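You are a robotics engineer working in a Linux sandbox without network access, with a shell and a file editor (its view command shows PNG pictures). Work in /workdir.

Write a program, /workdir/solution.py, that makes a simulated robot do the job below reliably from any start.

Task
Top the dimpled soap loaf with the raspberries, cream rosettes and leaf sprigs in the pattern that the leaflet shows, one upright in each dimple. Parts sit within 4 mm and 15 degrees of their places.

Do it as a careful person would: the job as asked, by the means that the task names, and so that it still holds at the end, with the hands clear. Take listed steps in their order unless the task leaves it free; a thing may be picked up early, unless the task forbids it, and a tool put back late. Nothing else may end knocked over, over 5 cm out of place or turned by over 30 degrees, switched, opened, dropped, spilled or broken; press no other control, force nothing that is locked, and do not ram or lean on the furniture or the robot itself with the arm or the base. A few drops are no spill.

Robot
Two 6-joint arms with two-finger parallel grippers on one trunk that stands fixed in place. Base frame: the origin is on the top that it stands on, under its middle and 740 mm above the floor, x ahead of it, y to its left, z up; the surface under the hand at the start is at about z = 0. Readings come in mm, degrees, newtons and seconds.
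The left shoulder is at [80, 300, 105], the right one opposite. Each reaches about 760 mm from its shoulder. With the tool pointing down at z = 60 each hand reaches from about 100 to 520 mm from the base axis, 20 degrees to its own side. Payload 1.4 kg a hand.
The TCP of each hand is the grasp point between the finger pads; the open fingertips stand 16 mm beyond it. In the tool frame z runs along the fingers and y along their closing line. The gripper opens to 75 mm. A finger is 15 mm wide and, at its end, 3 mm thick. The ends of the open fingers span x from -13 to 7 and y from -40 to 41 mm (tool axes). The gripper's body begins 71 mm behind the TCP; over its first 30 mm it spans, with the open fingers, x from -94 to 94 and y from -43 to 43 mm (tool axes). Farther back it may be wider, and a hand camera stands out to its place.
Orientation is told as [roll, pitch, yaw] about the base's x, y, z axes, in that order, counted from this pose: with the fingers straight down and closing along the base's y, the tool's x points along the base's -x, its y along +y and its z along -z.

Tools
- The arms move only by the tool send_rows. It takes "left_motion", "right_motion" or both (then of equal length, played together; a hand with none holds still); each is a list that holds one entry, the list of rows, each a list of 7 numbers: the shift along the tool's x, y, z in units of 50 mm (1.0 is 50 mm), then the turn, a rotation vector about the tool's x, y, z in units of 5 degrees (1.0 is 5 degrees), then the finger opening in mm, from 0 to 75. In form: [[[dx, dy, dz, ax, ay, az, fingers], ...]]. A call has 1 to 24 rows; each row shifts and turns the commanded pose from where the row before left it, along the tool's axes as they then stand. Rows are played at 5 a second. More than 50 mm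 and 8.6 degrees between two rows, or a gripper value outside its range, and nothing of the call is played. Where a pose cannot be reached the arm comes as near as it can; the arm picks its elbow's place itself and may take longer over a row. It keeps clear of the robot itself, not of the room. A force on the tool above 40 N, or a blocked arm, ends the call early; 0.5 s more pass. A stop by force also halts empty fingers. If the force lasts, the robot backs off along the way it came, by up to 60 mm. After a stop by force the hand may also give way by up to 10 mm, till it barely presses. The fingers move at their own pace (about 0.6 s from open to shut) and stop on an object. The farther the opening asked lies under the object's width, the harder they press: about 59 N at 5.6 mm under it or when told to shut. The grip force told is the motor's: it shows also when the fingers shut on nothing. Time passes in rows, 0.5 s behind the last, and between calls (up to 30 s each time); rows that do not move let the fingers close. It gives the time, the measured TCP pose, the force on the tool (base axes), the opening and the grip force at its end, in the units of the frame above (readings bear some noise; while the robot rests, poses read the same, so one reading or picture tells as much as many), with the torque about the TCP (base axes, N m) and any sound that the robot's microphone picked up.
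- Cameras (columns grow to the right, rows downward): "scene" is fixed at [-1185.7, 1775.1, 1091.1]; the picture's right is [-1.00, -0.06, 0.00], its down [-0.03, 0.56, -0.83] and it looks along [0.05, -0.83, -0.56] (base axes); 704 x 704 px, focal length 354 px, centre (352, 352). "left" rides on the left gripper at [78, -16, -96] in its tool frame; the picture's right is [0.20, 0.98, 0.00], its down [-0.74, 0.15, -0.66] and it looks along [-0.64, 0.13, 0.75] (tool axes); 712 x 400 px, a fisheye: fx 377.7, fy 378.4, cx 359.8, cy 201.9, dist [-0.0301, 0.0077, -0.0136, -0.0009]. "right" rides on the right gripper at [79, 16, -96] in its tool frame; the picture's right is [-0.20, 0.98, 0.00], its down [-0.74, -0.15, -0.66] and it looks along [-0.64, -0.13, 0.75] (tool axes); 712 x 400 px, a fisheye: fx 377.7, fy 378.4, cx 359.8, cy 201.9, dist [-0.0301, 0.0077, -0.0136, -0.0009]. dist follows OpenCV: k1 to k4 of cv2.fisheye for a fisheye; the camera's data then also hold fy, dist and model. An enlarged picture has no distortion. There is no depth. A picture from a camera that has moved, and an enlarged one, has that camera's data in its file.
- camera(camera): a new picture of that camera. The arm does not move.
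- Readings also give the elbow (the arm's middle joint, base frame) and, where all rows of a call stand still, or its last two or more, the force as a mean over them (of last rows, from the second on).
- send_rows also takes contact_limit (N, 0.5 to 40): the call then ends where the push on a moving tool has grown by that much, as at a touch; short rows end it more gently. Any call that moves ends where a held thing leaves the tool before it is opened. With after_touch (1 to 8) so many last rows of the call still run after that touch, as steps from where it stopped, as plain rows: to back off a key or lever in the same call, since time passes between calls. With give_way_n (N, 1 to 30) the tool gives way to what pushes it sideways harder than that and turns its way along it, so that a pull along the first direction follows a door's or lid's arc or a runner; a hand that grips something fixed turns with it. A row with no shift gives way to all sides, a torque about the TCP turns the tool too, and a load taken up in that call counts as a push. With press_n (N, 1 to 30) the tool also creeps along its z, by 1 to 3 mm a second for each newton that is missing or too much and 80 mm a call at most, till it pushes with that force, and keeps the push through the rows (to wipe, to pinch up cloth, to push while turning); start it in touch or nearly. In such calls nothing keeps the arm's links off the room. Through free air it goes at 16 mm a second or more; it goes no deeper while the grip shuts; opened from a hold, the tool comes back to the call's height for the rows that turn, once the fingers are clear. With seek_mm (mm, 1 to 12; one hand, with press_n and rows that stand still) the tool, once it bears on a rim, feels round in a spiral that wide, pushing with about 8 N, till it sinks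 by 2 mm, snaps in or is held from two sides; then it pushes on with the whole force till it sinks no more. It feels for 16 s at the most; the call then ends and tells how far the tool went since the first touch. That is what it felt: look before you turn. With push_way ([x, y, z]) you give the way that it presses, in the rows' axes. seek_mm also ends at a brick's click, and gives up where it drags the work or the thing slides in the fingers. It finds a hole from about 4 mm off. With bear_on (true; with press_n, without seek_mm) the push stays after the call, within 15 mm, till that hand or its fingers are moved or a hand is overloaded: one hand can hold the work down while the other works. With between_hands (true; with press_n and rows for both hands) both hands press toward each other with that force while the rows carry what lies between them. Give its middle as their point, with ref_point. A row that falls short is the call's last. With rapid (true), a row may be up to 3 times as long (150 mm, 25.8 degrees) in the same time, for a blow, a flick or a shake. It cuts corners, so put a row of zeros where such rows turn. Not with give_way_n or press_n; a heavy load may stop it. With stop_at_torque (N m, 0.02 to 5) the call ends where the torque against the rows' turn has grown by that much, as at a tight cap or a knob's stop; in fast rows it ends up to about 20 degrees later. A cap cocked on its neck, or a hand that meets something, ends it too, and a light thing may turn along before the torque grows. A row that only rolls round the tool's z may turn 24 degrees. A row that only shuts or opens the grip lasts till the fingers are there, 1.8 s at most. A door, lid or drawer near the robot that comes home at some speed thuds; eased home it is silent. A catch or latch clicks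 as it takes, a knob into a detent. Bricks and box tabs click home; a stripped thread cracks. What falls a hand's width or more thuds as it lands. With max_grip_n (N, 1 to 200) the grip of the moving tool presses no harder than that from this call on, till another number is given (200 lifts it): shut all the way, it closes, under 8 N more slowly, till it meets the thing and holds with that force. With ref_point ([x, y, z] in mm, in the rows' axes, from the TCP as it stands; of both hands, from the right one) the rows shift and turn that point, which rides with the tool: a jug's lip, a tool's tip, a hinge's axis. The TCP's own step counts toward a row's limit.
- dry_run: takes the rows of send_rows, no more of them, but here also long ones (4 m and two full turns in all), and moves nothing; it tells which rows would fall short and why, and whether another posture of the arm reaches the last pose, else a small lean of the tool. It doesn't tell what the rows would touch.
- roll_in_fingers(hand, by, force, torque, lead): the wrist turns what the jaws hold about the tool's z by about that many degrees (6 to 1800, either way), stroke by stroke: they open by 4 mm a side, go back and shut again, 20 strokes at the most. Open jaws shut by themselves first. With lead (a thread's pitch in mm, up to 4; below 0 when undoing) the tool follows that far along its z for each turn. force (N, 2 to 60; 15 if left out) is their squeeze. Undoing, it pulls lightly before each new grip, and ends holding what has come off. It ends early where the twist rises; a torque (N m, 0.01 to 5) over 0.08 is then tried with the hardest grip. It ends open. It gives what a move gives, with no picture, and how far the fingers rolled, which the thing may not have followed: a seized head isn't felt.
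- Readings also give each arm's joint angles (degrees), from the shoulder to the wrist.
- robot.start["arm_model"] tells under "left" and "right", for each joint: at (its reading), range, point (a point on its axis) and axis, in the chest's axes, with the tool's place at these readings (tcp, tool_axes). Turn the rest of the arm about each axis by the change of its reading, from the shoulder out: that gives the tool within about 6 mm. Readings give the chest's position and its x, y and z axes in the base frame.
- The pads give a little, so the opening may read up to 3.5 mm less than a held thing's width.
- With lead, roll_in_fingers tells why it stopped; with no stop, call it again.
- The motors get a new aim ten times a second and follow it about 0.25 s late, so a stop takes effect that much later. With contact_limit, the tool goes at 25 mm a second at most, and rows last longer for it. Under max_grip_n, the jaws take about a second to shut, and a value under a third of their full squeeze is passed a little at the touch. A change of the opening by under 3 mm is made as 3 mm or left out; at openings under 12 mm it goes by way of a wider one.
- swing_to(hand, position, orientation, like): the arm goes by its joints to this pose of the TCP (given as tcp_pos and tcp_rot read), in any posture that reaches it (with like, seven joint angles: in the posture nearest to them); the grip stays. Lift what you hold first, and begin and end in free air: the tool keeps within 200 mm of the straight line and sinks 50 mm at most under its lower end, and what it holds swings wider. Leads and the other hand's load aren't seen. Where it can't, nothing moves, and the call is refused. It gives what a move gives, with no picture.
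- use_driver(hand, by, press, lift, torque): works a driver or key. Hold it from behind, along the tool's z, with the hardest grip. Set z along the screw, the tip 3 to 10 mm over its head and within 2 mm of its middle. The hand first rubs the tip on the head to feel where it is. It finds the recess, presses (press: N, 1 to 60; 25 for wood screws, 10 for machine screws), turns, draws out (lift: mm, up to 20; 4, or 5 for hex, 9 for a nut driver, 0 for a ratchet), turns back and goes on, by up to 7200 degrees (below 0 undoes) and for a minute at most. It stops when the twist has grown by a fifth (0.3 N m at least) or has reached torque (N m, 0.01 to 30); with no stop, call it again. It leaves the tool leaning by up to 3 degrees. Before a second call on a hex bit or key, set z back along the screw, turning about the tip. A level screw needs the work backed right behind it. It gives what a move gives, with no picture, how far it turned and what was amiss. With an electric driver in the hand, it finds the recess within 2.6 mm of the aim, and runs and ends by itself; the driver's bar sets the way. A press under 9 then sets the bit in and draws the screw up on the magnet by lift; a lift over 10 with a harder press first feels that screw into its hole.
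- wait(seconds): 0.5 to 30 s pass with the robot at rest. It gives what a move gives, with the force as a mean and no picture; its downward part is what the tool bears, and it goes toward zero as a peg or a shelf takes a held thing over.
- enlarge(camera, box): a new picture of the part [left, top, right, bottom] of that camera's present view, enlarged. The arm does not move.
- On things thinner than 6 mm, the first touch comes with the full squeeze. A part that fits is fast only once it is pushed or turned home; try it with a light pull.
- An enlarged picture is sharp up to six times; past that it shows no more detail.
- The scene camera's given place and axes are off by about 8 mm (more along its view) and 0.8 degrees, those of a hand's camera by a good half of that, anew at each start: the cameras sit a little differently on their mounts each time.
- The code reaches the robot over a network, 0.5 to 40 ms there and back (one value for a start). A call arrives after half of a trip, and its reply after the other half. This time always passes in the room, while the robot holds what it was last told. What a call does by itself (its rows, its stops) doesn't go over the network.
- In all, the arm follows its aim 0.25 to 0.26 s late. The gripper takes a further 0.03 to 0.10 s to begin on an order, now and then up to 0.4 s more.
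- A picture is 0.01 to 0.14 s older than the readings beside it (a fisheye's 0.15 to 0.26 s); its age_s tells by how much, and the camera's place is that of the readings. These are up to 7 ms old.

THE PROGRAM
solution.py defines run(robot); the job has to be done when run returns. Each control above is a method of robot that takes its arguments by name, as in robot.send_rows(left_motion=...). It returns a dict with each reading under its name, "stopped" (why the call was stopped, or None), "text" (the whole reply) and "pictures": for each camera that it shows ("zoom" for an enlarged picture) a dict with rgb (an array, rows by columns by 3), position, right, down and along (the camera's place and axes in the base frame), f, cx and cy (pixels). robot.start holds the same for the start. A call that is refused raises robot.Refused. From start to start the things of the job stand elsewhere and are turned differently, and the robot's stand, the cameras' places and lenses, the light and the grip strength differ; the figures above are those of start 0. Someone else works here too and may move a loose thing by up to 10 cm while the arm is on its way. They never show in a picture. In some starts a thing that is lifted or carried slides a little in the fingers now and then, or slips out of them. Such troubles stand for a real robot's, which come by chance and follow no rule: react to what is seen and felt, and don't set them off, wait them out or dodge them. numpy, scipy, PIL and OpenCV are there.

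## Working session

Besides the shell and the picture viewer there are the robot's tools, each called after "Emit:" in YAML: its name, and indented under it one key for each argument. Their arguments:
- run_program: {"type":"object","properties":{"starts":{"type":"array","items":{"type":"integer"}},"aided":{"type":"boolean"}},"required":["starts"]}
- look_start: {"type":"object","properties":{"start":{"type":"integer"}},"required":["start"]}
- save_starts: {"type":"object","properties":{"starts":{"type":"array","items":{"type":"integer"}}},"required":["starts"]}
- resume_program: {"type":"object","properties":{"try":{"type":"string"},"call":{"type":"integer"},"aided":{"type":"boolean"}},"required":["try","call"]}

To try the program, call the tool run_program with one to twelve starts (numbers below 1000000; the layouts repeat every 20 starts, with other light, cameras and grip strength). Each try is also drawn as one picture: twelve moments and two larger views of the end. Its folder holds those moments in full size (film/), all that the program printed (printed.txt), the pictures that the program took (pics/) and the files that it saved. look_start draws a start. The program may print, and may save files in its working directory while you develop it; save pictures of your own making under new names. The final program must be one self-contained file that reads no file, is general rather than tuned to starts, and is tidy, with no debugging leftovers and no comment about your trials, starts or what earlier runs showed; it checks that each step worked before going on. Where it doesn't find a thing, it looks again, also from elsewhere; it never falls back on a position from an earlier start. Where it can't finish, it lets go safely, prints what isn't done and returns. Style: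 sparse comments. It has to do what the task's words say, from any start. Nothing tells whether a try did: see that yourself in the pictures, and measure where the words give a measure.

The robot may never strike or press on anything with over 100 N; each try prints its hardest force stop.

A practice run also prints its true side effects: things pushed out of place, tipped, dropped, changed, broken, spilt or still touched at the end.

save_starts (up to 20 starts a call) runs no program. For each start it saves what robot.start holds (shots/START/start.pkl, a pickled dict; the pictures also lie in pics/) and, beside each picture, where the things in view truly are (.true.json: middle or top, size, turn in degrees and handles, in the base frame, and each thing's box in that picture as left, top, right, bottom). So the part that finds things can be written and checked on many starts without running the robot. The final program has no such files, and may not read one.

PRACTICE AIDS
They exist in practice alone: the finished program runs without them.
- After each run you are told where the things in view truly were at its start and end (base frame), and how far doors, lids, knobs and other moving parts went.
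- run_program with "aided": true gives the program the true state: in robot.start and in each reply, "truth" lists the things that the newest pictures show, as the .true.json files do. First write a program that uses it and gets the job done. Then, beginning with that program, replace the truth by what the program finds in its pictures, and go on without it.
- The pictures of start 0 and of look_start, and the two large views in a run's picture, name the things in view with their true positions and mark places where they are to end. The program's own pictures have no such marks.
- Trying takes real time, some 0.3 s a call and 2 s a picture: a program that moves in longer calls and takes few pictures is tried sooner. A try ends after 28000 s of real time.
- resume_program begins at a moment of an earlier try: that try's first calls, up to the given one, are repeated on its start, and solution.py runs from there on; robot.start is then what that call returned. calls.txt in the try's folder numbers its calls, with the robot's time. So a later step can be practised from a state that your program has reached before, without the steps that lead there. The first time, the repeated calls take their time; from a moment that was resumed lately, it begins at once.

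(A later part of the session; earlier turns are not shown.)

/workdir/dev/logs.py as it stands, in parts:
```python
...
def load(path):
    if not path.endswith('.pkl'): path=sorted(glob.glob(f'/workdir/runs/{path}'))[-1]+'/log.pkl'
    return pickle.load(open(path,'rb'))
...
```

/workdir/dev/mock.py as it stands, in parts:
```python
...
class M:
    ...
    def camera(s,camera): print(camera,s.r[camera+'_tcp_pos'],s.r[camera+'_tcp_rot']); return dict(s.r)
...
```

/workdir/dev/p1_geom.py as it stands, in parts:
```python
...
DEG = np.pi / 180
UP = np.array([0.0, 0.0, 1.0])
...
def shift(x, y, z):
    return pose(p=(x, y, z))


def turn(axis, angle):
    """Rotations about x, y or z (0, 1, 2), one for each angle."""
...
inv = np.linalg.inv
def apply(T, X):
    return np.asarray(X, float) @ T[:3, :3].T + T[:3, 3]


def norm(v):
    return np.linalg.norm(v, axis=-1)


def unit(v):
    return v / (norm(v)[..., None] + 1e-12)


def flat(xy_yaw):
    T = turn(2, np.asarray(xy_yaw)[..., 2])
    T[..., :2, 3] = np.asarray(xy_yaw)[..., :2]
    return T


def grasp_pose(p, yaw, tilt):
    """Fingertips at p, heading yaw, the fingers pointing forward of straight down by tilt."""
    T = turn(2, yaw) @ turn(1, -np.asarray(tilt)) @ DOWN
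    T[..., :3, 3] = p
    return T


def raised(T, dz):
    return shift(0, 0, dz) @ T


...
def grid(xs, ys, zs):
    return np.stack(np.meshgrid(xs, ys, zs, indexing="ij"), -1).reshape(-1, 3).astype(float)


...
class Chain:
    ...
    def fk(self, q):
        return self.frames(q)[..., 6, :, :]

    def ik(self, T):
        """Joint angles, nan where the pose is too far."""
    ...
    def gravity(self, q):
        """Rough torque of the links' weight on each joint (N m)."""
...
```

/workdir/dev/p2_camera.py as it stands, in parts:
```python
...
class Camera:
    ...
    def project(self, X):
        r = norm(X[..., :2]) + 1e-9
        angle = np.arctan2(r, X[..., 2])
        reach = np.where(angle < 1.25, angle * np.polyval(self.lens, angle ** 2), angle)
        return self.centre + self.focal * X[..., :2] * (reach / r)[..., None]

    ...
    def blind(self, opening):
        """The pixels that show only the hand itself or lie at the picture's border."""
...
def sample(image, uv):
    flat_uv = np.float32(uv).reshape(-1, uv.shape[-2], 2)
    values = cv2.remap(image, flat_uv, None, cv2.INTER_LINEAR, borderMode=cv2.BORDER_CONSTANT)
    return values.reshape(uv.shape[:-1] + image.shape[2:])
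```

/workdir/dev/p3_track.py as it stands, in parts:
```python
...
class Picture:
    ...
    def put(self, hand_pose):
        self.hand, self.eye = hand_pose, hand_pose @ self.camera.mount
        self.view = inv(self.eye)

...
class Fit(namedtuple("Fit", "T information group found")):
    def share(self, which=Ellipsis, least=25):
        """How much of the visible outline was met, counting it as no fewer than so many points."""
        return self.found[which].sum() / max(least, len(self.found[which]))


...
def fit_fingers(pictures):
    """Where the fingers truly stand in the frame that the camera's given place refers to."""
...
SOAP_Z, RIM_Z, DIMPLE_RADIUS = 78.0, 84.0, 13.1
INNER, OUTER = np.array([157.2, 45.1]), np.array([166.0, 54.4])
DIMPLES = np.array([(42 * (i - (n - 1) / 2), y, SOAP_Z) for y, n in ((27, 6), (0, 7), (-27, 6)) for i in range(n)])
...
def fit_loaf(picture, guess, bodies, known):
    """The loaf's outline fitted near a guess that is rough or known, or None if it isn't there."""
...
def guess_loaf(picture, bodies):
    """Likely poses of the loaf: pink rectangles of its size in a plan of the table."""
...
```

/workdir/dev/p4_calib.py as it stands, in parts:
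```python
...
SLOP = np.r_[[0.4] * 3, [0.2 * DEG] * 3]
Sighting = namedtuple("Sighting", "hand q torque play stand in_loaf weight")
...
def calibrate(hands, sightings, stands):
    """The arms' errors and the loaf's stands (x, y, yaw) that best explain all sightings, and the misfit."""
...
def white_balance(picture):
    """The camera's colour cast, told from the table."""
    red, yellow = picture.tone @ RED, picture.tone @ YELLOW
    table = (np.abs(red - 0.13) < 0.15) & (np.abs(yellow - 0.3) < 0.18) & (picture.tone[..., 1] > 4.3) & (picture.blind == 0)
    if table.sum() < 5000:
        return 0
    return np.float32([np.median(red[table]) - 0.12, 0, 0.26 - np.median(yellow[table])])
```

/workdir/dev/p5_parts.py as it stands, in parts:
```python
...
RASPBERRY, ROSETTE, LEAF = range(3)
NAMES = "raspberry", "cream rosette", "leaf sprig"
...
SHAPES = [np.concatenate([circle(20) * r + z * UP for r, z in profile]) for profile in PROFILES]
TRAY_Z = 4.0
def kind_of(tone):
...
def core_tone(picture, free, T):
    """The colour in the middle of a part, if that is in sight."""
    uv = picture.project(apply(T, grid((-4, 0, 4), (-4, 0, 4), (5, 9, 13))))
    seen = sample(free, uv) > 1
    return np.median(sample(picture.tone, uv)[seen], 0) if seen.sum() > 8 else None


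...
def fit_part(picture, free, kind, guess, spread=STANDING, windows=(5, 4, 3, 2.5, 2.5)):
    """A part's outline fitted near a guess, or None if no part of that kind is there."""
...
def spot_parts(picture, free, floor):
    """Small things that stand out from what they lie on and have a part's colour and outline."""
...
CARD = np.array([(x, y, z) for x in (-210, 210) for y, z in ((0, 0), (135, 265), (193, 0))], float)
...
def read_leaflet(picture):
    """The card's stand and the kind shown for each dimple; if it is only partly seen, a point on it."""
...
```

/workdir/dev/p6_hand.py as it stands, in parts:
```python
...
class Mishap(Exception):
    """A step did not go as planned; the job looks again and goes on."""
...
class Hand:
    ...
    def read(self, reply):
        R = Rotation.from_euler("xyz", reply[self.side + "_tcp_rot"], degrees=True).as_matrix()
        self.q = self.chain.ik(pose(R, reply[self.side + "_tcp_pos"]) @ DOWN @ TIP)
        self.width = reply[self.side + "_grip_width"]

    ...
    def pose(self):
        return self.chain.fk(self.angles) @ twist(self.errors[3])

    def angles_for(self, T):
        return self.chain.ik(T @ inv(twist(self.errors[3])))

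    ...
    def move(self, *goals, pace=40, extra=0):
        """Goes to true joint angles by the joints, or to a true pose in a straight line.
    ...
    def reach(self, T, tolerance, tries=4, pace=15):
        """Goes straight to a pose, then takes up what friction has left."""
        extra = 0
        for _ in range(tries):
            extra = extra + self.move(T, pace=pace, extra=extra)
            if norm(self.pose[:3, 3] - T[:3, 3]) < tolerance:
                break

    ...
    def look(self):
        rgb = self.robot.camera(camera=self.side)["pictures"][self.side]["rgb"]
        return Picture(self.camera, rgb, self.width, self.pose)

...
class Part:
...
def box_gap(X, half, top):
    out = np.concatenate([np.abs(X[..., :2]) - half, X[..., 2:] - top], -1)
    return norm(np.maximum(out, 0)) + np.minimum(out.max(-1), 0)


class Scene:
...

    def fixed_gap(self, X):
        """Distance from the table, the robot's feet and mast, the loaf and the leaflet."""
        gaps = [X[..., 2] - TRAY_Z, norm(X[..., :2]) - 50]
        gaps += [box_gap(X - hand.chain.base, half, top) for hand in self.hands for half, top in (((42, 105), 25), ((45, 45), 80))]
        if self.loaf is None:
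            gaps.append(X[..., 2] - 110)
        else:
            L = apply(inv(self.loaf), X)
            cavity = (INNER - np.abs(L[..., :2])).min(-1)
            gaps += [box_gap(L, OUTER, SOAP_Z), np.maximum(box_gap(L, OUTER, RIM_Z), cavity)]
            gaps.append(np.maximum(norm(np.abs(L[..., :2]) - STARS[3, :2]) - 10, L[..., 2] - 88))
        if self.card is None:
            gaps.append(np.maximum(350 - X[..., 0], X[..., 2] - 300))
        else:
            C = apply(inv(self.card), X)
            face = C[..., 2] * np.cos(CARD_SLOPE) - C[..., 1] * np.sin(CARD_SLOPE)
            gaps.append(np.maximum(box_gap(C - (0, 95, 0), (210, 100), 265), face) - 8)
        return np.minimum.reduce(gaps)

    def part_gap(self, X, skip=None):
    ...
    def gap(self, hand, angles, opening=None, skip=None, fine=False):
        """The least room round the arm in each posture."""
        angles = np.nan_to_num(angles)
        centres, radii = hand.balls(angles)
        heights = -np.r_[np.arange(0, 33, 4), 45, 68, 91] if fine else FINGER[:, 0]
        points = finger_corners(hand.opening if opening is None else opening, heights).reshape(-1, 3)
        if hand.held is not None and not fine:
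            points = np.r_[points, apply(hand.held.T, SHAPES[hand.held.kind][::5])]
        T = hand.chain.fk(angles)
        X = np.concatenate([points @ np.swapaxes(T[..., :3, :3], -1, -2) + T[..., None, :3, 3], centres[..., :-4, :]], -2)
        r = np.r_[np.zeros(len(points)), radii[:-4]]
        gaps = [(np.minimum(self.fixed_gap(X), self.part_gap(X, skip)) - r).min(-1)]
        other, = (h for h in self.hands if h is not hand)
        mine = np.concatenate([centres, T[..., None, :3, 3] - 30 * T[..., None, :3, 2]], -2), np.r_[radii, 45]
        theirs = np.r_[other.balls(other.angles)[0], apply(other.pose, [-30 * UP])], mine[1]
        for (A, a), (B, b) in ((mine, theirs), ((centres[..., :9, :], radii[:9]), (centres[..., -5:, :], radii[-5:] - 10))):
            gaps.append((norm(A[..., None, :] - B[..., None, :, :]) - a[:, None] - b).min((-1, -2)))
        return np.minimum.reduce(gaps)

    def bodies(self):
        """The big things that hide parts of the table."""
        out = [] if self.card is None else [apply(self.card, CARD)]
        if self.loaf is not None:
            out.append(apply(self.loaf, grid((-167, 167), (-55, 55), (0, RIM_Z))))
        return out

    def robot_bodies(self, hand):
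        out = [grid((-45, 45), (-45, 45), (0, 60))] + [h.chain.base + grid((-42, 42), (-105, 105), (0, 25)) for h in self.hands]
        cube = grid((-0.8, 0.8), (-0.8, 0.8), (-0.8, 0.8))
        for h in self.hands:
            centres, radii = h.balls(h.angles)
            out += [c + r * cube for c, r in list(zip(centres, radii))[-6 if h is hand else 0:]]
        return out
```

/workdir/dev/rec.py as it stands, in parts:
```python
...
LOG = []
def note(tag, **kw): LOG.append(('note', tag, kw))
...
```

```bash
cd /workdir/dev; cat > p7_job.py <<'E'


# ---------------------------------------------------------------- the job

CARRY_Z = 120
GRASP_Z = 6.5, 6.5, 6.5
OPEN, WIDE = 29, 75
TILTS = np.array([10, 17, 24]) * DEG


class Job:
    def __init__(self, robot):
        self.hands = [Hand(robot, side) for side in ("left", "right")]
        self.scene = Scene(self.hands)
        self.sightings, self.stands, self.misfit = [], np.zeros((0, 3)), 0
        self.glimpse, self.last_loaf = None, None
        random = np.random.default_rng(0).uniform((-90, -35, 30, -20, -65, -112), (90, 50, 130, 98, 65, 112), (9000, 6)) * DEG
        self.lookouts, self.visits = {}, {}
        for hand in self.hands:
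            tips = hand.chain.fk(random)[:, :3, 3]
            useful = (hand.chain.slack(random) > 7) & (tips[:, 2] > 130) & (tips[:, 0] > 100) & (np.abs(tips[:, 1]) < 470)
            self.lookouts[hand] = random[useful & (hand.chain.fk(random)[:, 2, 2] < -0.3)]
            self.visits[hand] = np.zeros(len(self.lookouts[hand]))

    # ---- getting about

    def margin(self, hand):
        return 6 if hand.sightings > 4 else 20

    def rise(self, hand):
        """The pose straight above the hand at carrying height, as a list that is empty if it is there."""
        T = hand.pose
        for z in np.arange(CARRY_Z, T[2, 3] + 4, -8):
            above = raised(T, z - T[2, 3])
            if hand.slack(hand.angles_for(above)) > 0:
                return [above]
        return []

    def route(self, hand, goal, detours=80):
        """Clear waypoints from where the hand is to these joint angles, or None."""
        def clear(a, b):
            gaps = self.scene.gap(hand, np.linspace(a, b, 20))
            return gaps.min() >= min(self.margin(hand), gaps[0] - 1, gaps[-1] - 1)

        rise = self.rise(hand)
        start = hand.angles_for(rise[0]) if rise else hand.angles
        if clear(start, goal):
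            return rise + [goal]
        arches = (start + goal) / 2 + np.outer([4, 8, 14, 22], (0, -DEG, 0, 0, 0, 0))
        vias = self.lookouts[hand]
        vias = np.r_[arches, vias[np.argsort(norm(vias - start) + norm(vias - goal))[:detours]]]
        for via in vias[(self.scene.gap(hand, vias) > self.margin(hand)) & (hand.slack(vias) > 2)]:
            if clear(start, via) and clear(via, goal):
                return rise + [via, goal]
        return None

    def travel(self, hand, goal, *then):
        way = self.route(hand, goal)
        if way is None:
            raise Mishap(f"the {hand.side} hand finds no clear way")
        hand.move(*way, *then)

    def home(self, hand):
        return hand.chain.ik(grasp_pose(hand.chain.base + (165, 110 * hand.sign, 145), 25 * DEG * hand.sign, 14 * DEG))

    def park(self, hand):
        if np.abs(hand.angles - self.home(hand)).max() > 8 * DEG:
            self.travel(hand, self.home(hand))

    def employ(self, hand):
        for other in self.hands:
            if other is not hand:
                self.park(other)

    def get_ready(self):
        """Draws the hands back and measures where each camera sits behind its fingers."""
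        for hand in self.hands:
            p = hand.pose[:3, 3]
            hand.move(grasp_pose((min(p[0] - 60, 290), p[1], max(p[2], 135)), 0, 12 * DEG), self.home(hand))
        for hand in self.hands:
            for attempt in range(4):
                hand.move(hand.chain.ik(grasp_pose(hand.chain.base + (190, 0, 145), (25 * attempt - 30) * DEG * hand.sign, 12 * DEG)))
                pictures = []
                for opening in (18, 45, WIDE):
                    hand.grip(opening)
                    pictures.append(hand.look())
                fit = fit_fingers(pictures)
                if fit.share() > 0.65:
                    break
            else:
                raise Mishap(f"the {hand.side} camera doesn't make out its fingers")
            hand.camera.mount = inv(fit.T) @ hand.camera.mount
            hand.camera.cast += white_balance(pictures[-1])
            self.park(hand)

    # ---- looking

    def quality(self, camera, free, eyes, spots, face, distance):
        """How well each spot is seen from each of these camera poses, from 0 to 1."""
        V = spots - eyes[:, None, :3, 3]
        seen = np.minimum(sample(free, camera.project(V @ eyes[:, :3, :3])) / 25, 1)
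        steep = np.clip((-unit(V) @ face - 0.45) / 0.4, 0, 1)
        near = np.clip(2 - norm(V) / distance, 0, 1)
        if self.scene.loaf is not None and spots[0, 2] < 40:
            for z in (45, RIM_Z):
                crossing = spots + V * ((z - spots[:, 2]) / np.minimum(V[..., 2], -1))[..., None]
                seen *= box_gap(apply(inv(self.scene.loaf), crossing), OUTER, 100) > 10
        return seen * steep * near

    def survey(self, spots, wanted, distance=320, face=UP, hands=None, variety=0.5):
        """Takes the picture that shows most of the wanted spots, and lowers the wish for those."""
        choices = []
        for hand in hands or [h for h in self.hands if h.held is None]:
            free = cv2.distanceTransform(1 - hand.camera.blind(WIDE), cv2.DIST_L2, 3)
            eyes = hand.chain.fk(self.lookouts[hand]) @ hand.camera.mount
            merit = self.quality(hand.camera, free, eyes, spots, face, distance) @ wanted
            merit *= variety ** self.visits[hand] * (1 - 0.04 * norm(self.lookouts[hand] - hand.angles))
            choices += [(merit[i], hand, i) for i in np.argsort(-merit)[:400]]
        for _, hand, i in sorted(choices, key=lambda choice: -choice[0]):
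            goal = self.lookouts[hand][i]
            if self.scene.gap(hand, goal, WIDE) > self.margin(hand) + 5 and hand.slack(goal) > 3:
                self.employ(hand)
                hand.opening = hand.opening if self.rise(hand) else WIDE
                way = self.route(hand, goal, 25)
                if way:
                    break
        else:
            raise Mishap("no place to look from")
        self.visits[hand] += np.exp(-norm(self.lookouts[hand] - goal) ** 2 / 0.6)
        hand.move(*way)
        if hand.opening != WIDE:
            hand.grip(WIDE)
        picture = hand.look()
        self.note_loaf(hand, picture)
        if self.scene.card is None and hand.sightings > 2:
            self.scene.card, self.scene.pattern, glimpse = read_leaflet(picture)
            self.glimpse = self.glimpse if glimpse is None else glimpse
        wanted *= 1 - 0.85 * self.quality(hand.camera, picture.free(), picture.eye[None], spots, face, distance)[0]
        return hand, picture

    def covers(self, hand, picture, but=None):
        """The parts on the loaf and in the hand, a little enlarged."""
        parts = [part for part in self.scene.parts() if part.T[2, 3] > 60 and (but is None or norm(part.middle - but) > 12)]
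        if hand.held is not None:
            parts.append(Part(hand.held.kind, picture.hand @ hand.held.T))
        return [apply(part.T, SHAPES[part.kind] * 1.1) for part in parts]

    def take_sighting(self, hand, picture, fit, stands):
        """Adds a fit of the loaf to the calibration, unless it disagrees with the loaf's last stand."""
        scatter = 4 * inv(fit.information + np.diag(np.repeat((30.0, 0.1), 3) ** -2)) + np.diag(SLOP ** 2)
        sighting = Sighting(hand, hand.q, hand.chain.gravity(hand.q), hand.play, len(stands) - 1,
                            inv(fit.T) @ picture.hand, np.linalg.cholesky(inv(scatter)).T)
        errors, stands, misfit = calibrate(self.hands, self.sightings + [sighting], stands)
        if misfit > self.misfit + 90:
            return None
        self.sightings.append(sighting)
        self.stands, self.misfit, self.scene.loaf = stands, misfit, flat(stands[-1])
        hand.sightings += 1
        for h, e in zip(self.hands, errors):
            h.errors = e
        picture.put(hand.pose)
        return picture.hand @ inv(sighting.in_loaf)

    def note_loaf(self, hand, picture):
        """The loaf's pose as this picture shows it, or None. Notices when the loaf has been moved."""
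        scene = self.scene
        if scene.loaf is not None and hand.sightings > 3:
            fit = fit_loaf(picture, scene.loaf, self.covers(hand, picture), True)
            here = None if fit is None else self.take_sighting(hand, picture, fit, self.stands)
            if here is not None:
                return here
        for guess in guess_loaf(picture, [] if scene.card is None else [apply(scene.card, CARD)]):
            if len(self.stands) and np.cos(np.arctan2(guess[1, 0], guess[0, 0]) - self.stands[-1, 2]) < 0:
                guess = guess @ turn(2, np.pi)
            covers = [apply(scene.seat(i, guess), SHAPES[kind] * 1.1) for i, kind in scene.topped.items()]
            fit = fit_loaf(picture, guess, covers, False)
            if fit is not None:
                here = self.take_sighting(hand, picture, fit, self.stands) if len(self.stands) else None
                if here is None:
                    stand = *fit.T[:2, 3], np.arctan2(fit.T[1, 0], fit.T[0, 0])
                    here = self.take_sighting(hand, picture, fit, np.r_[self.stands, [stand]])
                return here
        return None

    def table_spots(self, z):
        """Places all over the table, with a weight that is highest ahead of the robot."""
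        spots = grid(np.arange(60, 661, 50), np.arange(-525, 526, 50), [z])
        return spots, np.exp(-((spots[:, 0] - 270) / 280) ** 2 - (spots[:, 1] / 600) ** 2)

    def find_loaf(self):
        spots, wanted = self.table_spots(SOAP_Z)
        wanted *= np.exp(-(spots[:, 1] / 250) ** 2)
        for _ in range(12):
            if self.scene.loaf is not None:
                return
            self.survey(spots, wanted, 380)
        raise Mishap("the loaf is not to be seen")

    def calibrate_hand(self, hand):
        """Looks at the loaf from all sorts of postures."""
        for k in range(16):
            if hand.sightings >= 8:
                return
            spots = apply(self.scene.loaf, grid((-160, -80, 0, 80, 160), (-45, 45), [SOAP_Z]))
            self.survey(spots, np.ones(len(spots)), (300, 190)[k % 2], hands=[hand], variety=0.25)
        raise Mishap(f"the {hand.side} camera doesn't make out the loaf")

    def find_leaflet(self):
        spots = grid((450, 550), np.arange(-400, 401, 50), (100, 200))
        wanted = np.ones(len(spots))
        for k in range(14):
            if self.scene.card is not None:
                return
            if self.glimpse is None or k % 3 == 2:
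                self.survey(spots, wanted, 450, unit(np.array([-2, 0, 1])))
            else:
                ahead = unit(self.glimpse * (1, 1, 0))
                across = np.outer(np.arange(-200, 201, 50), np.cross(UP, ahead))
                field = np.concatenate([self.glimpse + across + k * (0.5 * ahead + UP) for k in (-55, 0, 55)])
                self.survey(field, np.ones(len(field)), 400, unit(UP - 2 * ahead))
        raise Mishap("the leaflet can't be read")

    def note_parts(self, hand, picture):
        """Brings the list of parts on the trays and the table up to date."""
        scene = self.scene
        free = picture.free(scene.bodies() + scene.robot_bodies(hand) + self.covers(hand, picture))
        found = [Part(kind, fit.T) for kind, fit in spot_parts(picture, free, TRAY_Z)]
        found = [part for part in found if scene.fixed_gap(part.middle + 10 * UP) > 5]
        for part in scene.loose:
            seen = self.quality(hand.camera, free, picture.eye[None], part.middle[None], UP, 320)[0, 0] > 0.6
            tone = core_tone(picture, free, part.T)
            gone = seen and part.T[2, 3] < 60 and (tone is None or kind_of(tone) != part.kind)
            if not gone and all(norm(part.middle - new.middle) > 17 for new in found):
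                found.append(part)
        scene.loose = found

    def spare(self, kind):
        """Parts of a kind that are not in their place yet."""
        scene = self.scene
        wrong = [Part(kind, scene.seat(i)) for i, k in scene.topped.items() if k == kind != scene.pattern[i]]
        return wrong + [part for part in scene.loose if part.kind == kind]

    def find_parts(self, kinds, looks):
        """Looks round the table till as many parts of these kinds are known as the pattern still lacks."""
        scene = self.scene
        spots, wanted = self.table_spots(12)
        for _ in range(looks):
            lacking = [kind for i, kind in enumerate(scene.pattern) if scene.topped.get(i) != kind]
            if all(len(self.spare(kind)) >= lacking.count(kind) for kind in kinds):
                return
            self.note_parts(*self.survey(spots, wanted))

    # ---- moving a part

    def holds(self, hand, T, grip):
        """The best hand pose that has a part at T when it sits at grip in the hand, and its merit."""
        out = T[:2, 3] - hand.chain.base[:2]
        turns = np.arange(-110, 111, 10) * DEG
        heading = np.arctan2(*(-inv(grip)[1::-1, 0]))
        G = shift(*T[:3, 3]) @ turn(2, np.arctan2(out[1], out[0]) + turns - heading) @ inv(grip)
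        lifts = np.array([0, 12, 30, (CARRY_Z - G[0, 2, 3]) / 2, CARRY_Z - G[0, 2, 3]])
        angles = hand.angles_for(np.array([raised(G, dz) for dz in lifts]))
        slack = hand.slack(angles).min(0)
        G, angles, turns, slack = G[slack > 2], angles[:, slack > 2], turns[slack > 2], slack[slack > 2]
        if len(G) == 0:
            return -99, None
        middle = apply(T, 10 * UP)
        room = self.scene.gap(hand, angles, OPEN, middle, fine=True).min(0)
        eyes = (raised(G, 35) @ hand.camera.mount)[:, :3, 3]
        sight = T[:3, 3] + np.arange(15, 130, 8)[:, None, None] * unit(eyes - T[:3, 3])
        view = np.minimum(self.scene.part_gap(sight, middle), self.scene.fixed_gap(sight + 6 * UP)).min(0)
        merit = np.minimum(room, 5) - 1.2 * np.abs(turns) + 0.2 * np.minimum(view, 8) + 0.3 * np.minimum(slack, 8) - 99 * (room < 0)
        return merit.max(), G[merit.argmax()]

    def plan(self, part, target):
        """The best way to take a part to a pose with one hand: merit, hand and grasp."""
        best = -50, None, None
        for hand, tilt in product(self.hands, TILTS):
            grip = inv(grasp_pose(GRASP_Z[part.kind] * UP, 0, tilt))
            taking, grasp = self.holds(hand, part.T, grip)
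            if taking > -50:
                merit = taking + self.holds(hand, target, grip)[0] - 0.15 * tilt / DEG
                best = max(best, (merit, hand, grasp), key=lambda way: way[0])
        return best

    def choose(self):
        """The next hand, part, grasp and dimple; a dimple beyond the hand's reach is served by way of another."""
        scene = self.scene
        empty = [i for i in range(len(DIMPLES)) if i not in scene.topped]
        for kind in (RASPBERRY, ROSETTE, LEAF):
            if any(scene.pattern[i] == kind for i in empty) and not self.spare(kind):
                self.find_parts([kind], 12)
            parts = sorted(self.spare(kind), key=lambda p: min(norm(p.middle - h.chain.base) for h in self.hands) - 9 * p.T[2, 3])
            if not parts:
                continue
            goals = sorted((i for i in empty if scene.pattern[i] == kind), key=lambda i: -norm(scene.seat(i)[:3, 3] - parts[-1].middle))
            for goal in goals:
                ways = [(*self.plan(part, scene.seat(goal)), part) for part in parts[:1 if parts[0].T[2, 3] > 60 else 3]]
                _, hand, grasp, part = max(ways, key=lambda way: way[0])
                if hand:
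                    return hand, part, grasp, goal
                for via in sorted(empty, key=lambda i: norm(scene.seat(i)[:3, 3] - parts[0].middle))[::-1]:
                    _, hand, grasp = self.plan(parts[0], scene.seat(via))
                    if hand and via != goal and self.plan(Part(kind, scene.seat(via)), scene.seat(goal))[1]:
                        return hand, parts[0], grasp, via
        raise Mishap("no part can be brought to its dimple")

    def locate(self, hand, picture, part):
        """The part's pose from close by."""
        scene = self.scene
        if part.T[2, 3] < 60:
            self.note_parts(hand, picture)
            near = [p for p in scene.loose if p.kind == part.kind and norm(p.middle - part.middle) < 17 and p is not part]
            return near[0] if near else None
        here = self.note_loaf(hand, picture)
        if here is None:
            return None
        guess = here @ inv(scene.loaf) @ part.T
        fit = fit_part(picture, picture.free(), part.kind, guess)
        return Part(part.kind, fit.T) if fit is not None and fit.share() > 0.5 else None

    def pick(self, hand, part, grasp):
        scene = self.scene
        self.employ(hand)
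        hand.opening = OPEN if not self.rise(hand) or hand.opening < 40 else hand.opening
        top = raised(grasp, CARRY_Z - grasp[2, 3])
        self.travel(hand, hand.angles_for(top), raised(grasp, 36))
        if hand.opening != OPEN:
            hand.grip(OPEN)
        found = self.locate(hand, hand.look(), part)
        if found is None:
            scene.loose = [p for p in scene.loose if p is not part]
            raise Mishap(f"a {NAMES[part.kind]} is not where it was")
        grasp = shift(*(found.middle - part.middle)) @ grasp
        if scene.gap(hand, hand.angles_for(grasp), OPEN, found.middle, fine=True) < -1.5:
            raise Mishap(f"there is no room round a {NAMES[part.kind]}")
        hand.reach(raised(grasp, 26), 1.2, 2)
        hand.reach(grasp, 0.7, 3)
        hand.grip(0)
        scene.loose = [p for p in scene.loose if norm(p.middle - found.middle) > 12]
        scene.topped = {i: k for i, k in scene.topped.items() if norm(scene.seat(i)[:3, 3] - found.T[:3, 3]) > 12}
        if not 12 < hand.width < 25:
            hand.grip(OPEN)
            raise Mishap(f"the fingers missed a {NAMES[part.kind]}")
        grip = inv(hand.pose) @ found.T
        grip[1, 3] = 0
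        hand.held = Part(part.kind, grip)
        hand.move(raised(hand.pose, 28), pace=15)

    def check_grip(self, hand, picture):
        held = hand.held
        if hand.width < 10:
            raise Mishap(f"a {NAMES[held.kind]} slipped out")
        return fit_part(picture, picture.free(), held.kind, picture.hand @ held.T, (1.5, 0.3, 1.5, 1e-4, 1e-4, 1e-4))

    def place(self, hand, dimple):
        scene, kind = self.scene, hand.held.kind
        for _ in range(4):
            merit, G = self.holds(hand, scene.seat(dimple), hand.held.T)
            if merit < -50:
                raise Mishap("the dimple is out of reach")
            stands, in_loaf = len(self.stands), inv(scene.loaf) @ G
            self.travel(hand, hand.angles_for(raised(G, CARRY_Z - G[2, 3])))
            picture = hand.look()
            here = self.note_loaf(hand, picture)
            if here is None:
                scene.loaf = None
                self.find_loaf()
            elif len(self.stands) == stands:
                break
        else:
            raise Mishap("the loaf can't be made out from above the dimple")
        self.check_grip(hand, picture)
        hand.reach(raised(here @ in_loaf, 10), 1.0, 2)
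        picture = hand.look()
        closer = self.note_loaf(hand, picture)
        here = here if closer is None else closer
        self.check_grip(hand, picture)
        hand.reach(raised(here @ in_loaf, 0.7), 0.6, 2, pace=8)
        hand.grip(hand.width + 7)
        hand.held = None
        scene.topped[dimple] = kind
        hand.move(raised(hand.pose, 30), pace=15)
        picture = hand.look()
        here = self.note_loaf(hand, picture)
        seat = scene.seat(dimple, here)
        fit = fit_part(picture, picture.free(), kind, seat)
        print(NAMES[kind], dimple, None if fit is None else (np.round((inv(seat) @ fit.T)[:2, 3], 1), round(fit.share(), 2)))

    def recover(self):
        for hand in self.hands:
            if hand.held is not None and hand.width < 10:
                hand.held = None
                hand.grip(OPEN)

    def work(self):
        self.get_ready()
        self.find_loaf()
        for hand in self.hands:
            self.calibrate_hand(hand)
        self.find_leaflet()
        self.find_parts(range(3), 10)
        mishaps = 0
        while mishaps < 6 and any(self.scene.topped.get(i) != kind for i, kind in enumerate(self.scene.pattern)):
            try:
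                self.find_loaf()
                hand, part, grasp, dimple = self.choose()
                self.pick(hand, part, grasp)
                self.place(hand, dimple)
            except Mishap as mishap:
                print(mishap)
                mishaps += 1
                self.recover()
                if any(hand.held for hand in self.hands):
                    break
        for hand in self.hands:
            self.park(hand)


def run(robot):
    Job(robot).work()
E
python3 - <<'E'
s=open('/workdir/dev/p6_hand.py').read()
s=s.replace('''    def fixed_gap(self, X):
        """Distance from the table, the robot's feet and mast, the loaf and the leaflet."""
        gaps = [X[..., 2] - TRAY_Z, norm(X[..., :2]) - 50]''','''    def fixed_gap(self, X, sink=0):
        """Distance from the robot's feet and mast, the mould, the leaflet, and the table and soap as if lower by sink."""
        gaps = [X[..., 2] - TRAY_Z + sink, norm(X[..., :2]) - 50]''').replace("box_gap(L, OUTER, SOAP_Z), np","box_gap(L, OUTER, SOAP_Z - sink), np")
s=s.replace("np.minimum(self.fixed_gap(X), self.part_gap(X, skip))","np.minimum(self.fixed_gap(X, 4 * fine), self.part_gap(X, skip))")
open('/workdir/dev/p6_hand.py','w').write(s)
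E
cat > hooks.py <<'E'


# ---- development only: what the job saw and did
import builtins as _b
REC = [None]
def _wrap(owner, name, after):
    old = owner[name] if isinstance(owner, dict) else getattr(owner, name)
    def new(*a, **k):
        r = old(*a, **k); after(r, *a, **k); return r
    if isinstance(owner, dict): owner[name] = new
    else: setattr(owner, name, new)
def _enter(owner, name, before):
    old = getattr(owner, name)
    def new(*a, **k):
        before(*a, **k); return old(*a, **k)
    setattr(owner, name, new)
def _stack():
    import sys; f = sys._getframe(); out = []
    while f:
        n = f.f_code.co_name
        if n not in ('new', '_stack', '<lambda>', 'run', 'work', '<module>') and n[0] != '_' and f.f_globals is globals(): out.append(n)
        f = f.f_back
    return '<'.join(out)
JOB = [None]
def _scene():
    s = JOB[0].scene
    return dict(loaf=s.loaf, card=s.card, topped=dict(s.topped), loose=[(p.kind, p.T) for p in s.loose], stands=len(JOB[0].stands))
def _looked(p, hand):
    p.index = len(LOG) - 1
    note('look', side=hand.side, pose=p.hand, q=hand.q, play=hand.play, w=hand.width, mount=hand.camera.mount, cast=hand.camera.cast.copy(), errors=hand.errors,
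         held=None if hand.held is None else (hand.held.kind, hand.held.T), scene=_scene(), where=_stack(), others=[(h.side, h.angles) for h in JOB[0].hands])
_enter(Job, 'get_ready', lambda j: JOB.__setitem__(0, j))
_wrap(Hand, 'look', _looked)
_wrap(Hand, 'move', lambda r, h, *g, **k: note('move', side=h.side, goal=g[-1], pose=h.pose, q=h.q, cmd=h.command, bias=h.bias.copy(), extra=k.get('extra', 0), where=_stack()))
_wrap(Hand, 'grip', lambda r, h, w: note('grip', side=h.side, to=w, w=h.width, pose=h.pose, where=_stack()))
_wrap(globals(), 'fit_part', lambda r, p, free, kind, guess, *a, **k: 'spot_parts' in _stack() or note('part', pic=p.index, kind=kind, guess=guess, eye=p.eye, T=r and r.T, share=r and r.share(), where=_stack()))
_wrap(Job, 'note_loaf', lambda r, j, h, p: note('loaf', pic=p.index, here=r, hand=p.hand, loaf=j.scene.loaf, misfit=j.misfit, stands=len(j.stands), where=_stack()))
_enter(Job, 'pick', lambda j, h, part, *a: note('pick', side=h.side, kind=part.kind, T=part.T))
_enter(Job, 'place', lambda j, h, d, *a: note('place', side=h.side, kind=h.held.kind, dimple=d, grip=h.held.T))
def print(*a, **k):
    note('print', text=' '.join(map(str, a))); _b.print('[%d]' % sum(e[0] not in ('note', 'start') for e in LOG), *a, **k)
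E
cat > mk.sh <<'E'
#!/bin/bash
cd /workdir/dev
cat p1_geom.py p2_camera.py p3_track.py p4_calib.py p5_parts.py p6_hand.py p7_job.py > final.py
if [ "$1" = final ]; then cp final.py ../solution.py; else cat final.py $1 rec.py hooks.py > ../solution.py; fi
E
chmod +x mk.sh; ./mk.sh; python3 -c "
import pickle
for s in range(20):
    d=pickle.load(open(f'../shots/{s}/start.pkl','rb')); print(s,d['left_tcp_pos'],d['left_tcp_rot'],d['right_tcp_pos'],d['right_tcp_rot'])
" | awk 'NR%3==0'
```

```text
2 [306.4, 296.9, 125.1] [-0.3, 0.6, 0.1] [399.3, -296.4, 116.5] [0.3, 1.5, -0.1]
5 [294.8, 243.9, 147.5] [0.2, 1.9, -0.1] [395.4, -296.0, 121.6] [0.5, 2.4, 0.0]
8 [398.1, 296.6, 108.9] [-0.3, 0.9, 0.1] [400.1, -296.4, 116.2] [0.3, 1.4, -0.3]
11 [396.6, 296.3, 112.5] [-0.3, 1.3, 0.1] [398.3, -296.7, 119.3] [0.3, 1.8, -0.1]
14 [398.8, 296.3, 115.1] [-0.4, 0.4, -0.1] [399.0, -296.1, 119.1] [0.3, 1.5, 0.0]
17 [393.9, 297.1, 112.9] [-0.2, 2.0, 0.1] [399.1, -296.2, 118.9] [0.3, 1.5, 0.0]
```

```bash
cd /workdir/dev && ls -la && cat mk.sh && cat p1_geom.py p2_camera.py
```

```text
total 821456
drwxr-xr-x 2 agent agent      4096 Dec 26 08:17 .
drwxr-xr-x 7 agent agent      4096 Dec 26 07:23 ..
-rw-r--r-- 1 agent agent 208754605 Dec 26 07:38 D.pkl
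-rw-r--r-- 1 agent agent 210231416 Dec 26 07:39 D2.pkl
-rw-r--r-- 1 agent agent 210376133 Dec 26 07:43 D3.pkl
-rw-r--r-- 1 agent agent 211049999 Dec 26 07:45 D4.pkl
-rw-r--r-- 1 agent agent      1732 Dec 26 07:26 cam.py
-rw-r--r-- 1 agent agent      1873 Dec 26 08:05 data.py
-rw-r--r-- 1 agent agent      1435 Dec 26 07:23 ex1.py
-rw-r--r-- 1 agent agent      2416 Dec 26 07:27 ex2.py
-rw-r--r-- 1 agent agent      2363 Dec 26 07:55 ex3.py
-rw-r--r-- 1 agent agent      4520 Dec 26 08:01 ex4.py
-rw-r--r-- 1 agent agent      1382 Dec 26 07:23 ex_common.py
-rw-r--r-- 1 agent agent     58917 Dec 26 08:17 final.py
-rw-r--r-- 1 agent agent      7009 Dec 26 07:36 fing.pkl
-rw-r--r-- 1 agent agent      1216 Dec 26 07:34 fing.py
-rw-r--r-- 1 agent agent      4478 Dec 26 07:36 fing2.py
-rw-r--r-- 1 agent agent      2451 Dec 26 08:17 hooks.py
-rw-r--r-- 1 agent agent      2098 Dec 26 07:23 kin.py
-rw-r--r-- 1 agent agent      5529 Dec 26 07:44 loaf1.py
-rw-r--r-- 1 agent agent       346 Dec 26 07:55 logs.py
-rwxr-xr-x 1 agent agent       236 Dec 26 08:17 mk.sh
-rw-r--r-- 1 agent agent       925 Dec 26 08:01 mock.py
-rw-r--r-- 1 agent agent      2999 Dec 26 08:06 mounts.pkl
-rw-r--r-- 1 agent agent       457 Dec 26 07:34 nom.pkl
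-rw-r--r-- 1 agent agent      5710 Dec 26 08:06 p1_geom.py
-rw-r--r-- 1 agent agent      3028 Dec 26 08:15 p2_camera.py
-rw-r--r-- 1 agent agent     10137 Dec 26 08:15 p3_track.py
-rw-r--r-- 1 agent agent      2375 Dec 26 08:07 p4_calib.py
-rw-r--r-- 1 agent agent      6059 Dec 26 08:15 p5_parts.py
-rw-r--r-- 1 agent agent     10789 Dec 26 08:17 p6_hand.py
-rw-r--r-- 1 agent agent     20819 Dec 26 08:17 p7_job.py
-rw-r--r-- 1 agent agent      1236 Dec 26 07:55 rec.py
-rw-r--r-- 1 agent agent    437240 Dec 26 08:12 rows.npy
-rw-r--r-- 1 agent agent      1221 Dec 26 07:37 t1.py
-rw-r--r-- 1 agent agent      1736 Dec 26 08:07 t10.py
-rw-r--r-- 1 agent agent      2126 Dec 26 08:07 t11.py
-rw-r--r-- 1 agent agent      1079 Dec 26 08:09 t12.py
-rw-r--r-- 1 agent agent      1401 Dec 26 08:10 t13.py
-rw-r--r-- 1 agent agent      1837 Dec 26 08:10 t14.py
-rw-r--r-- 1 agent agent       876 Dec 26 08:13 t15.py
-rw-r--r-- 1 agent agent      1018 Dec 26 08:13 t16.py
-rw-r--r-- 1 agent agent      2055 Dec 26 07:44 t2.py
-rw-r--r-- 1 agent agent      2095 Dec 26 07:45 t3.py
-rw-r--r-- 1 agent agent      2113 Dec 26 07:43 t4.py
-rw-r--r-- 1 agent agent       585 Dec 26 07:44 t5.py
-rw-r--r-- 1 agent agent      1086 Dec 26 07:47 t6.py
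-rw-r--r-- 1 agent agent      1204 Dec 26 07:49 t7.py
-rw-r--r-- 1 agent agent       828 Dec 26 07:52 t8.py
-rw-r--r-- 1 agent agent      1017 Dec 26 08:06 t9.py
-rw-r--r-- 1 agent agent       762 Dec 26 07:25 view.py
#!/bin/bash
cd /workdir/dev
cat p1_geom.py p2_camera.py p3_track.py p4_calib.py p5_parts.py p6_hand.py p7_job.py > final.py
if [ "$1" = final ]; then cp final.py ../solution.py; else cat final.py $1 rec.py hooks.py > ../solution.py; fi
"""Tops the soap loaf with raspberries, rosettes and leaf sprigs as the leaflet shows.

Lengths are in mm. A hand's pose is that of its tool axes at the middle of the fingertips.
"""
from collections import namedtuple
from functools import partial
from itertools import product

import cv2
import numpy as np
from scipy import ndimage
from scipy.spatial.transform import Rotation

DEG = np.pi / 180
UP = np.array([0.0, 0.0, 1.0])
DOWN = np.diag([-1.0, 1.0, -1.0, 1.0])


# ---------------------------------------------------------------- geometry

def pose(R=np.eye(3), p=(0, 0, 0)):
    T = np.eye(4)
    T[:3, :3], T[:3, 3] = R, p
    return T


def shift(x, y, z):
    return pose(p=(x, y, z))


def turn(axis, angle):
    """Rotations about x, y or z (0, 1, 2), one for each angle."""
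    T = np.zeros(np.shape(angle) + (4, 4)) + np.eye(4)
    i, j = (axis + 1) % 3, (axis + 2) % 3
    T[..., i, i] = T[..., j, j] = np.cos(angle)
    T[..., j, i] = np.sin(angle)
    T[..., i, j] = -np.sin(angle)
    return T


def twist(x):
    return pose(cv2.Rodrigues(np.array(x[3:], float))[0], x[:3])


def untwist(T):
    return np.concatenate([T[..., :3, 3], Rotation.from_matrix(T[..., :3, :3]).as_rotvec()], -1)


inv = np.linalg.inv


def apply(T, X):
    return np.asarray(X, float) @ T[:3, :3].T + T[:3, 3]


def norm(v):
    return np.linalg.norm(v, axis=-1)


def unit(v):
    return v / (norm(v)[..., None] + 1e-12)


def flat(xy_yaw):
    T = turn(2, np.asarray(xy_yaw)[..., 2])
    T[..., :2, 3] = np.asarray(xy_yaw)[..., :2]
    return T


def grasp_pose(p, yaw, tilt):
    """Fingertips at p, heading yaw, the fingers pointing forward of straight down by tilt."""
    T = turn(2, yaw) @ turn(1, -np.asarray(tilt)) @ DOWN
    T[..., :3, 3] = p
    return T


def raised(T, dz):
    return shift(0, 0, dz) @ T


def circle(n):
    a = np.arange(n) * 2 * np.pi / n
    return np.c_[np.cos(a), np.sin(a), np.zeros(n)]


def grid(xs, ys, zs):
    return np.stack(np.meshgrid(xs, ys, zs, indexing="ij"), -1).reshape(-1, 3).astype(float)


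TIP = shift(0, 0, 16)


class Chain:
    """Closed-form kinematics: base yaw, three pitch joints, wrist swing, tool roll."""

    def __init__(self, start, side):
        model = start["arm_model"][side]
        joints = [0, 1, 3, 4, 5, 6]
        chest = pose(np.transpose(start["chest axes"]), start["chest position"])
        P = apply(chest, np.array(model["point"])[joints])
        tool = chest @ pose(np.transpose(model["tool_axes"]), model["tcp"])
        self.base = np.r_[P[0, :2], 0]
        self.shoulder = np.array([norm(P[1, :2] - P[0, :2]), 0, P[1, 2]])
        self.upper, self.fore = norm(P[2] - P[1]), norm(P[3] - P[2])
        self.link = ((P[4] - P[3]) @ tool[:3, 2]) * UP
        self.tool = apply(inv(tool @ TIP), P[3] + self.link[2] * tool[:3, 2]) * (-1, 0, -1)
        here = self.ik(tool @ TIP)
        self.limits = here[:, None] + (np.array(model["range"]) - np.array(model["at"])[:, None])[joints] * DEG
        self.limits[[0, 4, 5]] = np.outer((140, 88, 118), (-DEG, DEG))

    def frames(self, q):
        """The frame after each joint, and last the fingertips."""
        q = np.asarray(q)
        steps = [(self.base, 2), (self.shoulder, 1), (self.upper * UP, 1), (self.fore * UP, 1),
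                 (self.link, 0), (0 * UP, 2)]
        T, out = np.eye(4), []
        for j, (offset, axis) in enumerate(steps):
            T = T @ pose(p=offset) @ turn(axis, q[..., j])
            out.append(T)
        return np.stack(out + [T @ pose(p=self.tool)], -3)

    def fk(self, q):
        return self.frames(q)[..., 6, :, :]

    def ik(self, T):
        """Joint angles, nan where the pose is too far."""
        w = T[..., :3, 3] - T[..., :3, :3] @ self.tool - self.base
        yaw = np.arctan2(w[..., 1], w[..., 0])
        M = turn(2, -yaw) @ T
        pitch = np.arctan2(M[..., 0, 2], M[..., 2, 2]) % (2 * np.pi)
        link = turn(1, pitch)[..., :3, :3] @ self.link
        x = norm(w[..., :2]) - link[..., 0] - self.shoulder[0]
        z = w[..., 2] - link[..., 2] - self.shoulder[2]
        c = (x * x + z * z - self.upper ** 2 - self.fore ** 2) / (2 * self.upper * self.fore)
        elbow = np.arccos(np.where(np.abs(c) <= 1, c, np.nan))
        lean = np.arctan2(x, z) - np.arctan2(self.fore * np.sin(elbow), self.upper + self.fore * np.cos(elbow))
        return np.stack([yaw, lean, elbow, pitch - lean - elbow, -np.arcsin(np.clip(M[..., 1, 2], -1, 1)),
                         np.arctan2(M[..., 1, 0], M[..., 1, 1])], -1)

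    def jacobian(self, q):
        """How the fingertips move, in their own axes, with each joint."""
        F = self.frames(q)
        F = inv(F[..., 6:, :, :]) @ F[..., :6, :, :]
        axes = np.stack([F[..., j, :3, a] for j, a in enumerate((2, 1, 1, 1, 0, 2))], -2)
        return np.swapaxes(np.concatenate([np.cross(F[..., :3, 3], axes), axes], -1), -1, -2)

    def gravity(self, q):
        """Rough torque of the links' weight on each joint (N m)."""
        F = self.frames(q)
        P = F[:, :3, 3]
        centres = np.r_[(P[1:4] + P[2:5]) / 2, [P[5], (P[5] + P[6]) / 2]]
        torque = np.zeros(6)
        for j, axis in zip(range(1, 5), (1, 1, 1, 0)):
            arms = np.cross(F[j, :3, axis], centres[j - 1:] - P[j])[:, 2]
            torque[j] = -9.81e-3 * arms @ np.array([1.5, 1.0, 0.45, 0.4, 0.7])[j - 1:]
        return torque

    def slack(self, q):
        """The least distance from a joint's stop or a singular posture, in degrees."""
        low = self.limits[:, 0] + np.array([0, 30, 14, 0, 10, 0]) * DEG
        high = self.limits[:, 1] - np.array([0, 10, 25, 0, 10, 0]) * DEG
        return np.nan_to_num(np.minimum(q - low, high - q).min(-1), nan=-1.0) / DEG




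# ---------------------------------------------------------------- cameras

# Cross sections of a finger: z, then x from, x to and y of its inner face and of its outer face.
FINGER = np.array([[0, -5.7, 5.9, 0, -3, 6.35, 2.76],
                   [-26.7, -28, 6.6, 0.5, -7, 6.2, 7.55],
                   [-68, -66.3, 7.8, 3.6, -14, 6.7, 24.4],
                   [-91, -84, 8, 0, -40, 8, 30]])


def finger_corners(opening, heights=FINGER[:, 0]):
    """Both fingers' corners, indexed by finger, height, corner."""
    S = np.transpose([np.interp(-np.asarray(heights), -FINGER[:, 0], column) for column in FINGER.T])
    V = S[:, [[1, 3, 0], [2, 3, 0], [5, 6, 0], [4, 6, 0]]] + (0, opening / 2, 0)
    return np.stack([V, V * (1, -1, 1)])


class Camera:
    """A hand's fisheye: its lens, its place on the hand and its colour cast."""

    def __init__(self, data, hand_pose):
        self.focal = np.array([data["f"], data["fy"]])
        self.centre = np.array([data["cx"], data["cy"]]) - 0.5
        self.lens = np.r_[data["dist"][::-1], 1]
        self.shape = data["rgb"].shape[:2]
        axes = Rotation.from_matrix(np.c_[data["right"], data["down"], data["along"]])
        self.mount = inv(hand_pose) @ pose(axes.as_matrix(), data["position"])
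        self.cast = np.zeros(3, np.float32)

    def project(self, X):
        r = norm(X[..., :2]) + 1e-9
        angle = np.arctan2(r, X[..., 2])
        reach = np.where(angle < 1.25, angle * np.polyval(self.lens, angle ** 2), angle)
        return self.centre + self.focal * X[..., :2] * (reach / r)[..., None]

    def rays(self, uv):
        xy = (np.asarray(uv, float) - self.centre) / self.focal
        angle = r = norm(xy)[..., None] + 1e-9
        for _ in range(8):
            angle = np.minimum(r / np.polyval(self.lens, angle ** 2), 1.25)
        return np.concatenate([xy / r * np.sin(angle), np.cos(angle)], -1)

    def paint(self, mask, X):
        """Fills the outline of the convex body with corners X (camera axes)."""
        if len(X) < 9:
            X = np.concatenate([X * (1 - t) + X[:, None] * t for t in (0.12, 0.25, 0.37, 0.5)]).reshape(-1, 3)
        X = X[unit(X)[:, 2] > 0.2]
        if len(X):
            cv2.fillConvexPoly(mask, cv2.convexHull(np.round(self.project(X)).astype(np.int32)), 1)

    def blind(self, opening):
        """The pixels that show only the hand itself or lie at the picture's border."""
        mask = cv2.circle(np.ones(self.shape, np.uint8), tuple(self.centre.astype(int)), 396, 0, -1)
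        bodies = [V[k:k + 2].reshape(-1, 3) for V in finger_corners(opening) for k in range(3)]
        for V in bodies + [grid((-45, 12), (-50, 50), (-76, -96))]:
            self.paint(mask, apply(inv(self.mount), V))
        mask[[0, -1]] = mask[:, [0, -1]] = 1
        return mask


def sample(image, uv):
    flat_uv = np.float32(uv).reshape(-1, uv.shape[-2], 2)
    values = cv2.remap(image, flat_uv, None, cv2.INTER_LINEAR, borderMode=cv2.BORDER_CONSTANT)
    return values.reshape(uv.shape[:-1] + image.shape[2:])
```

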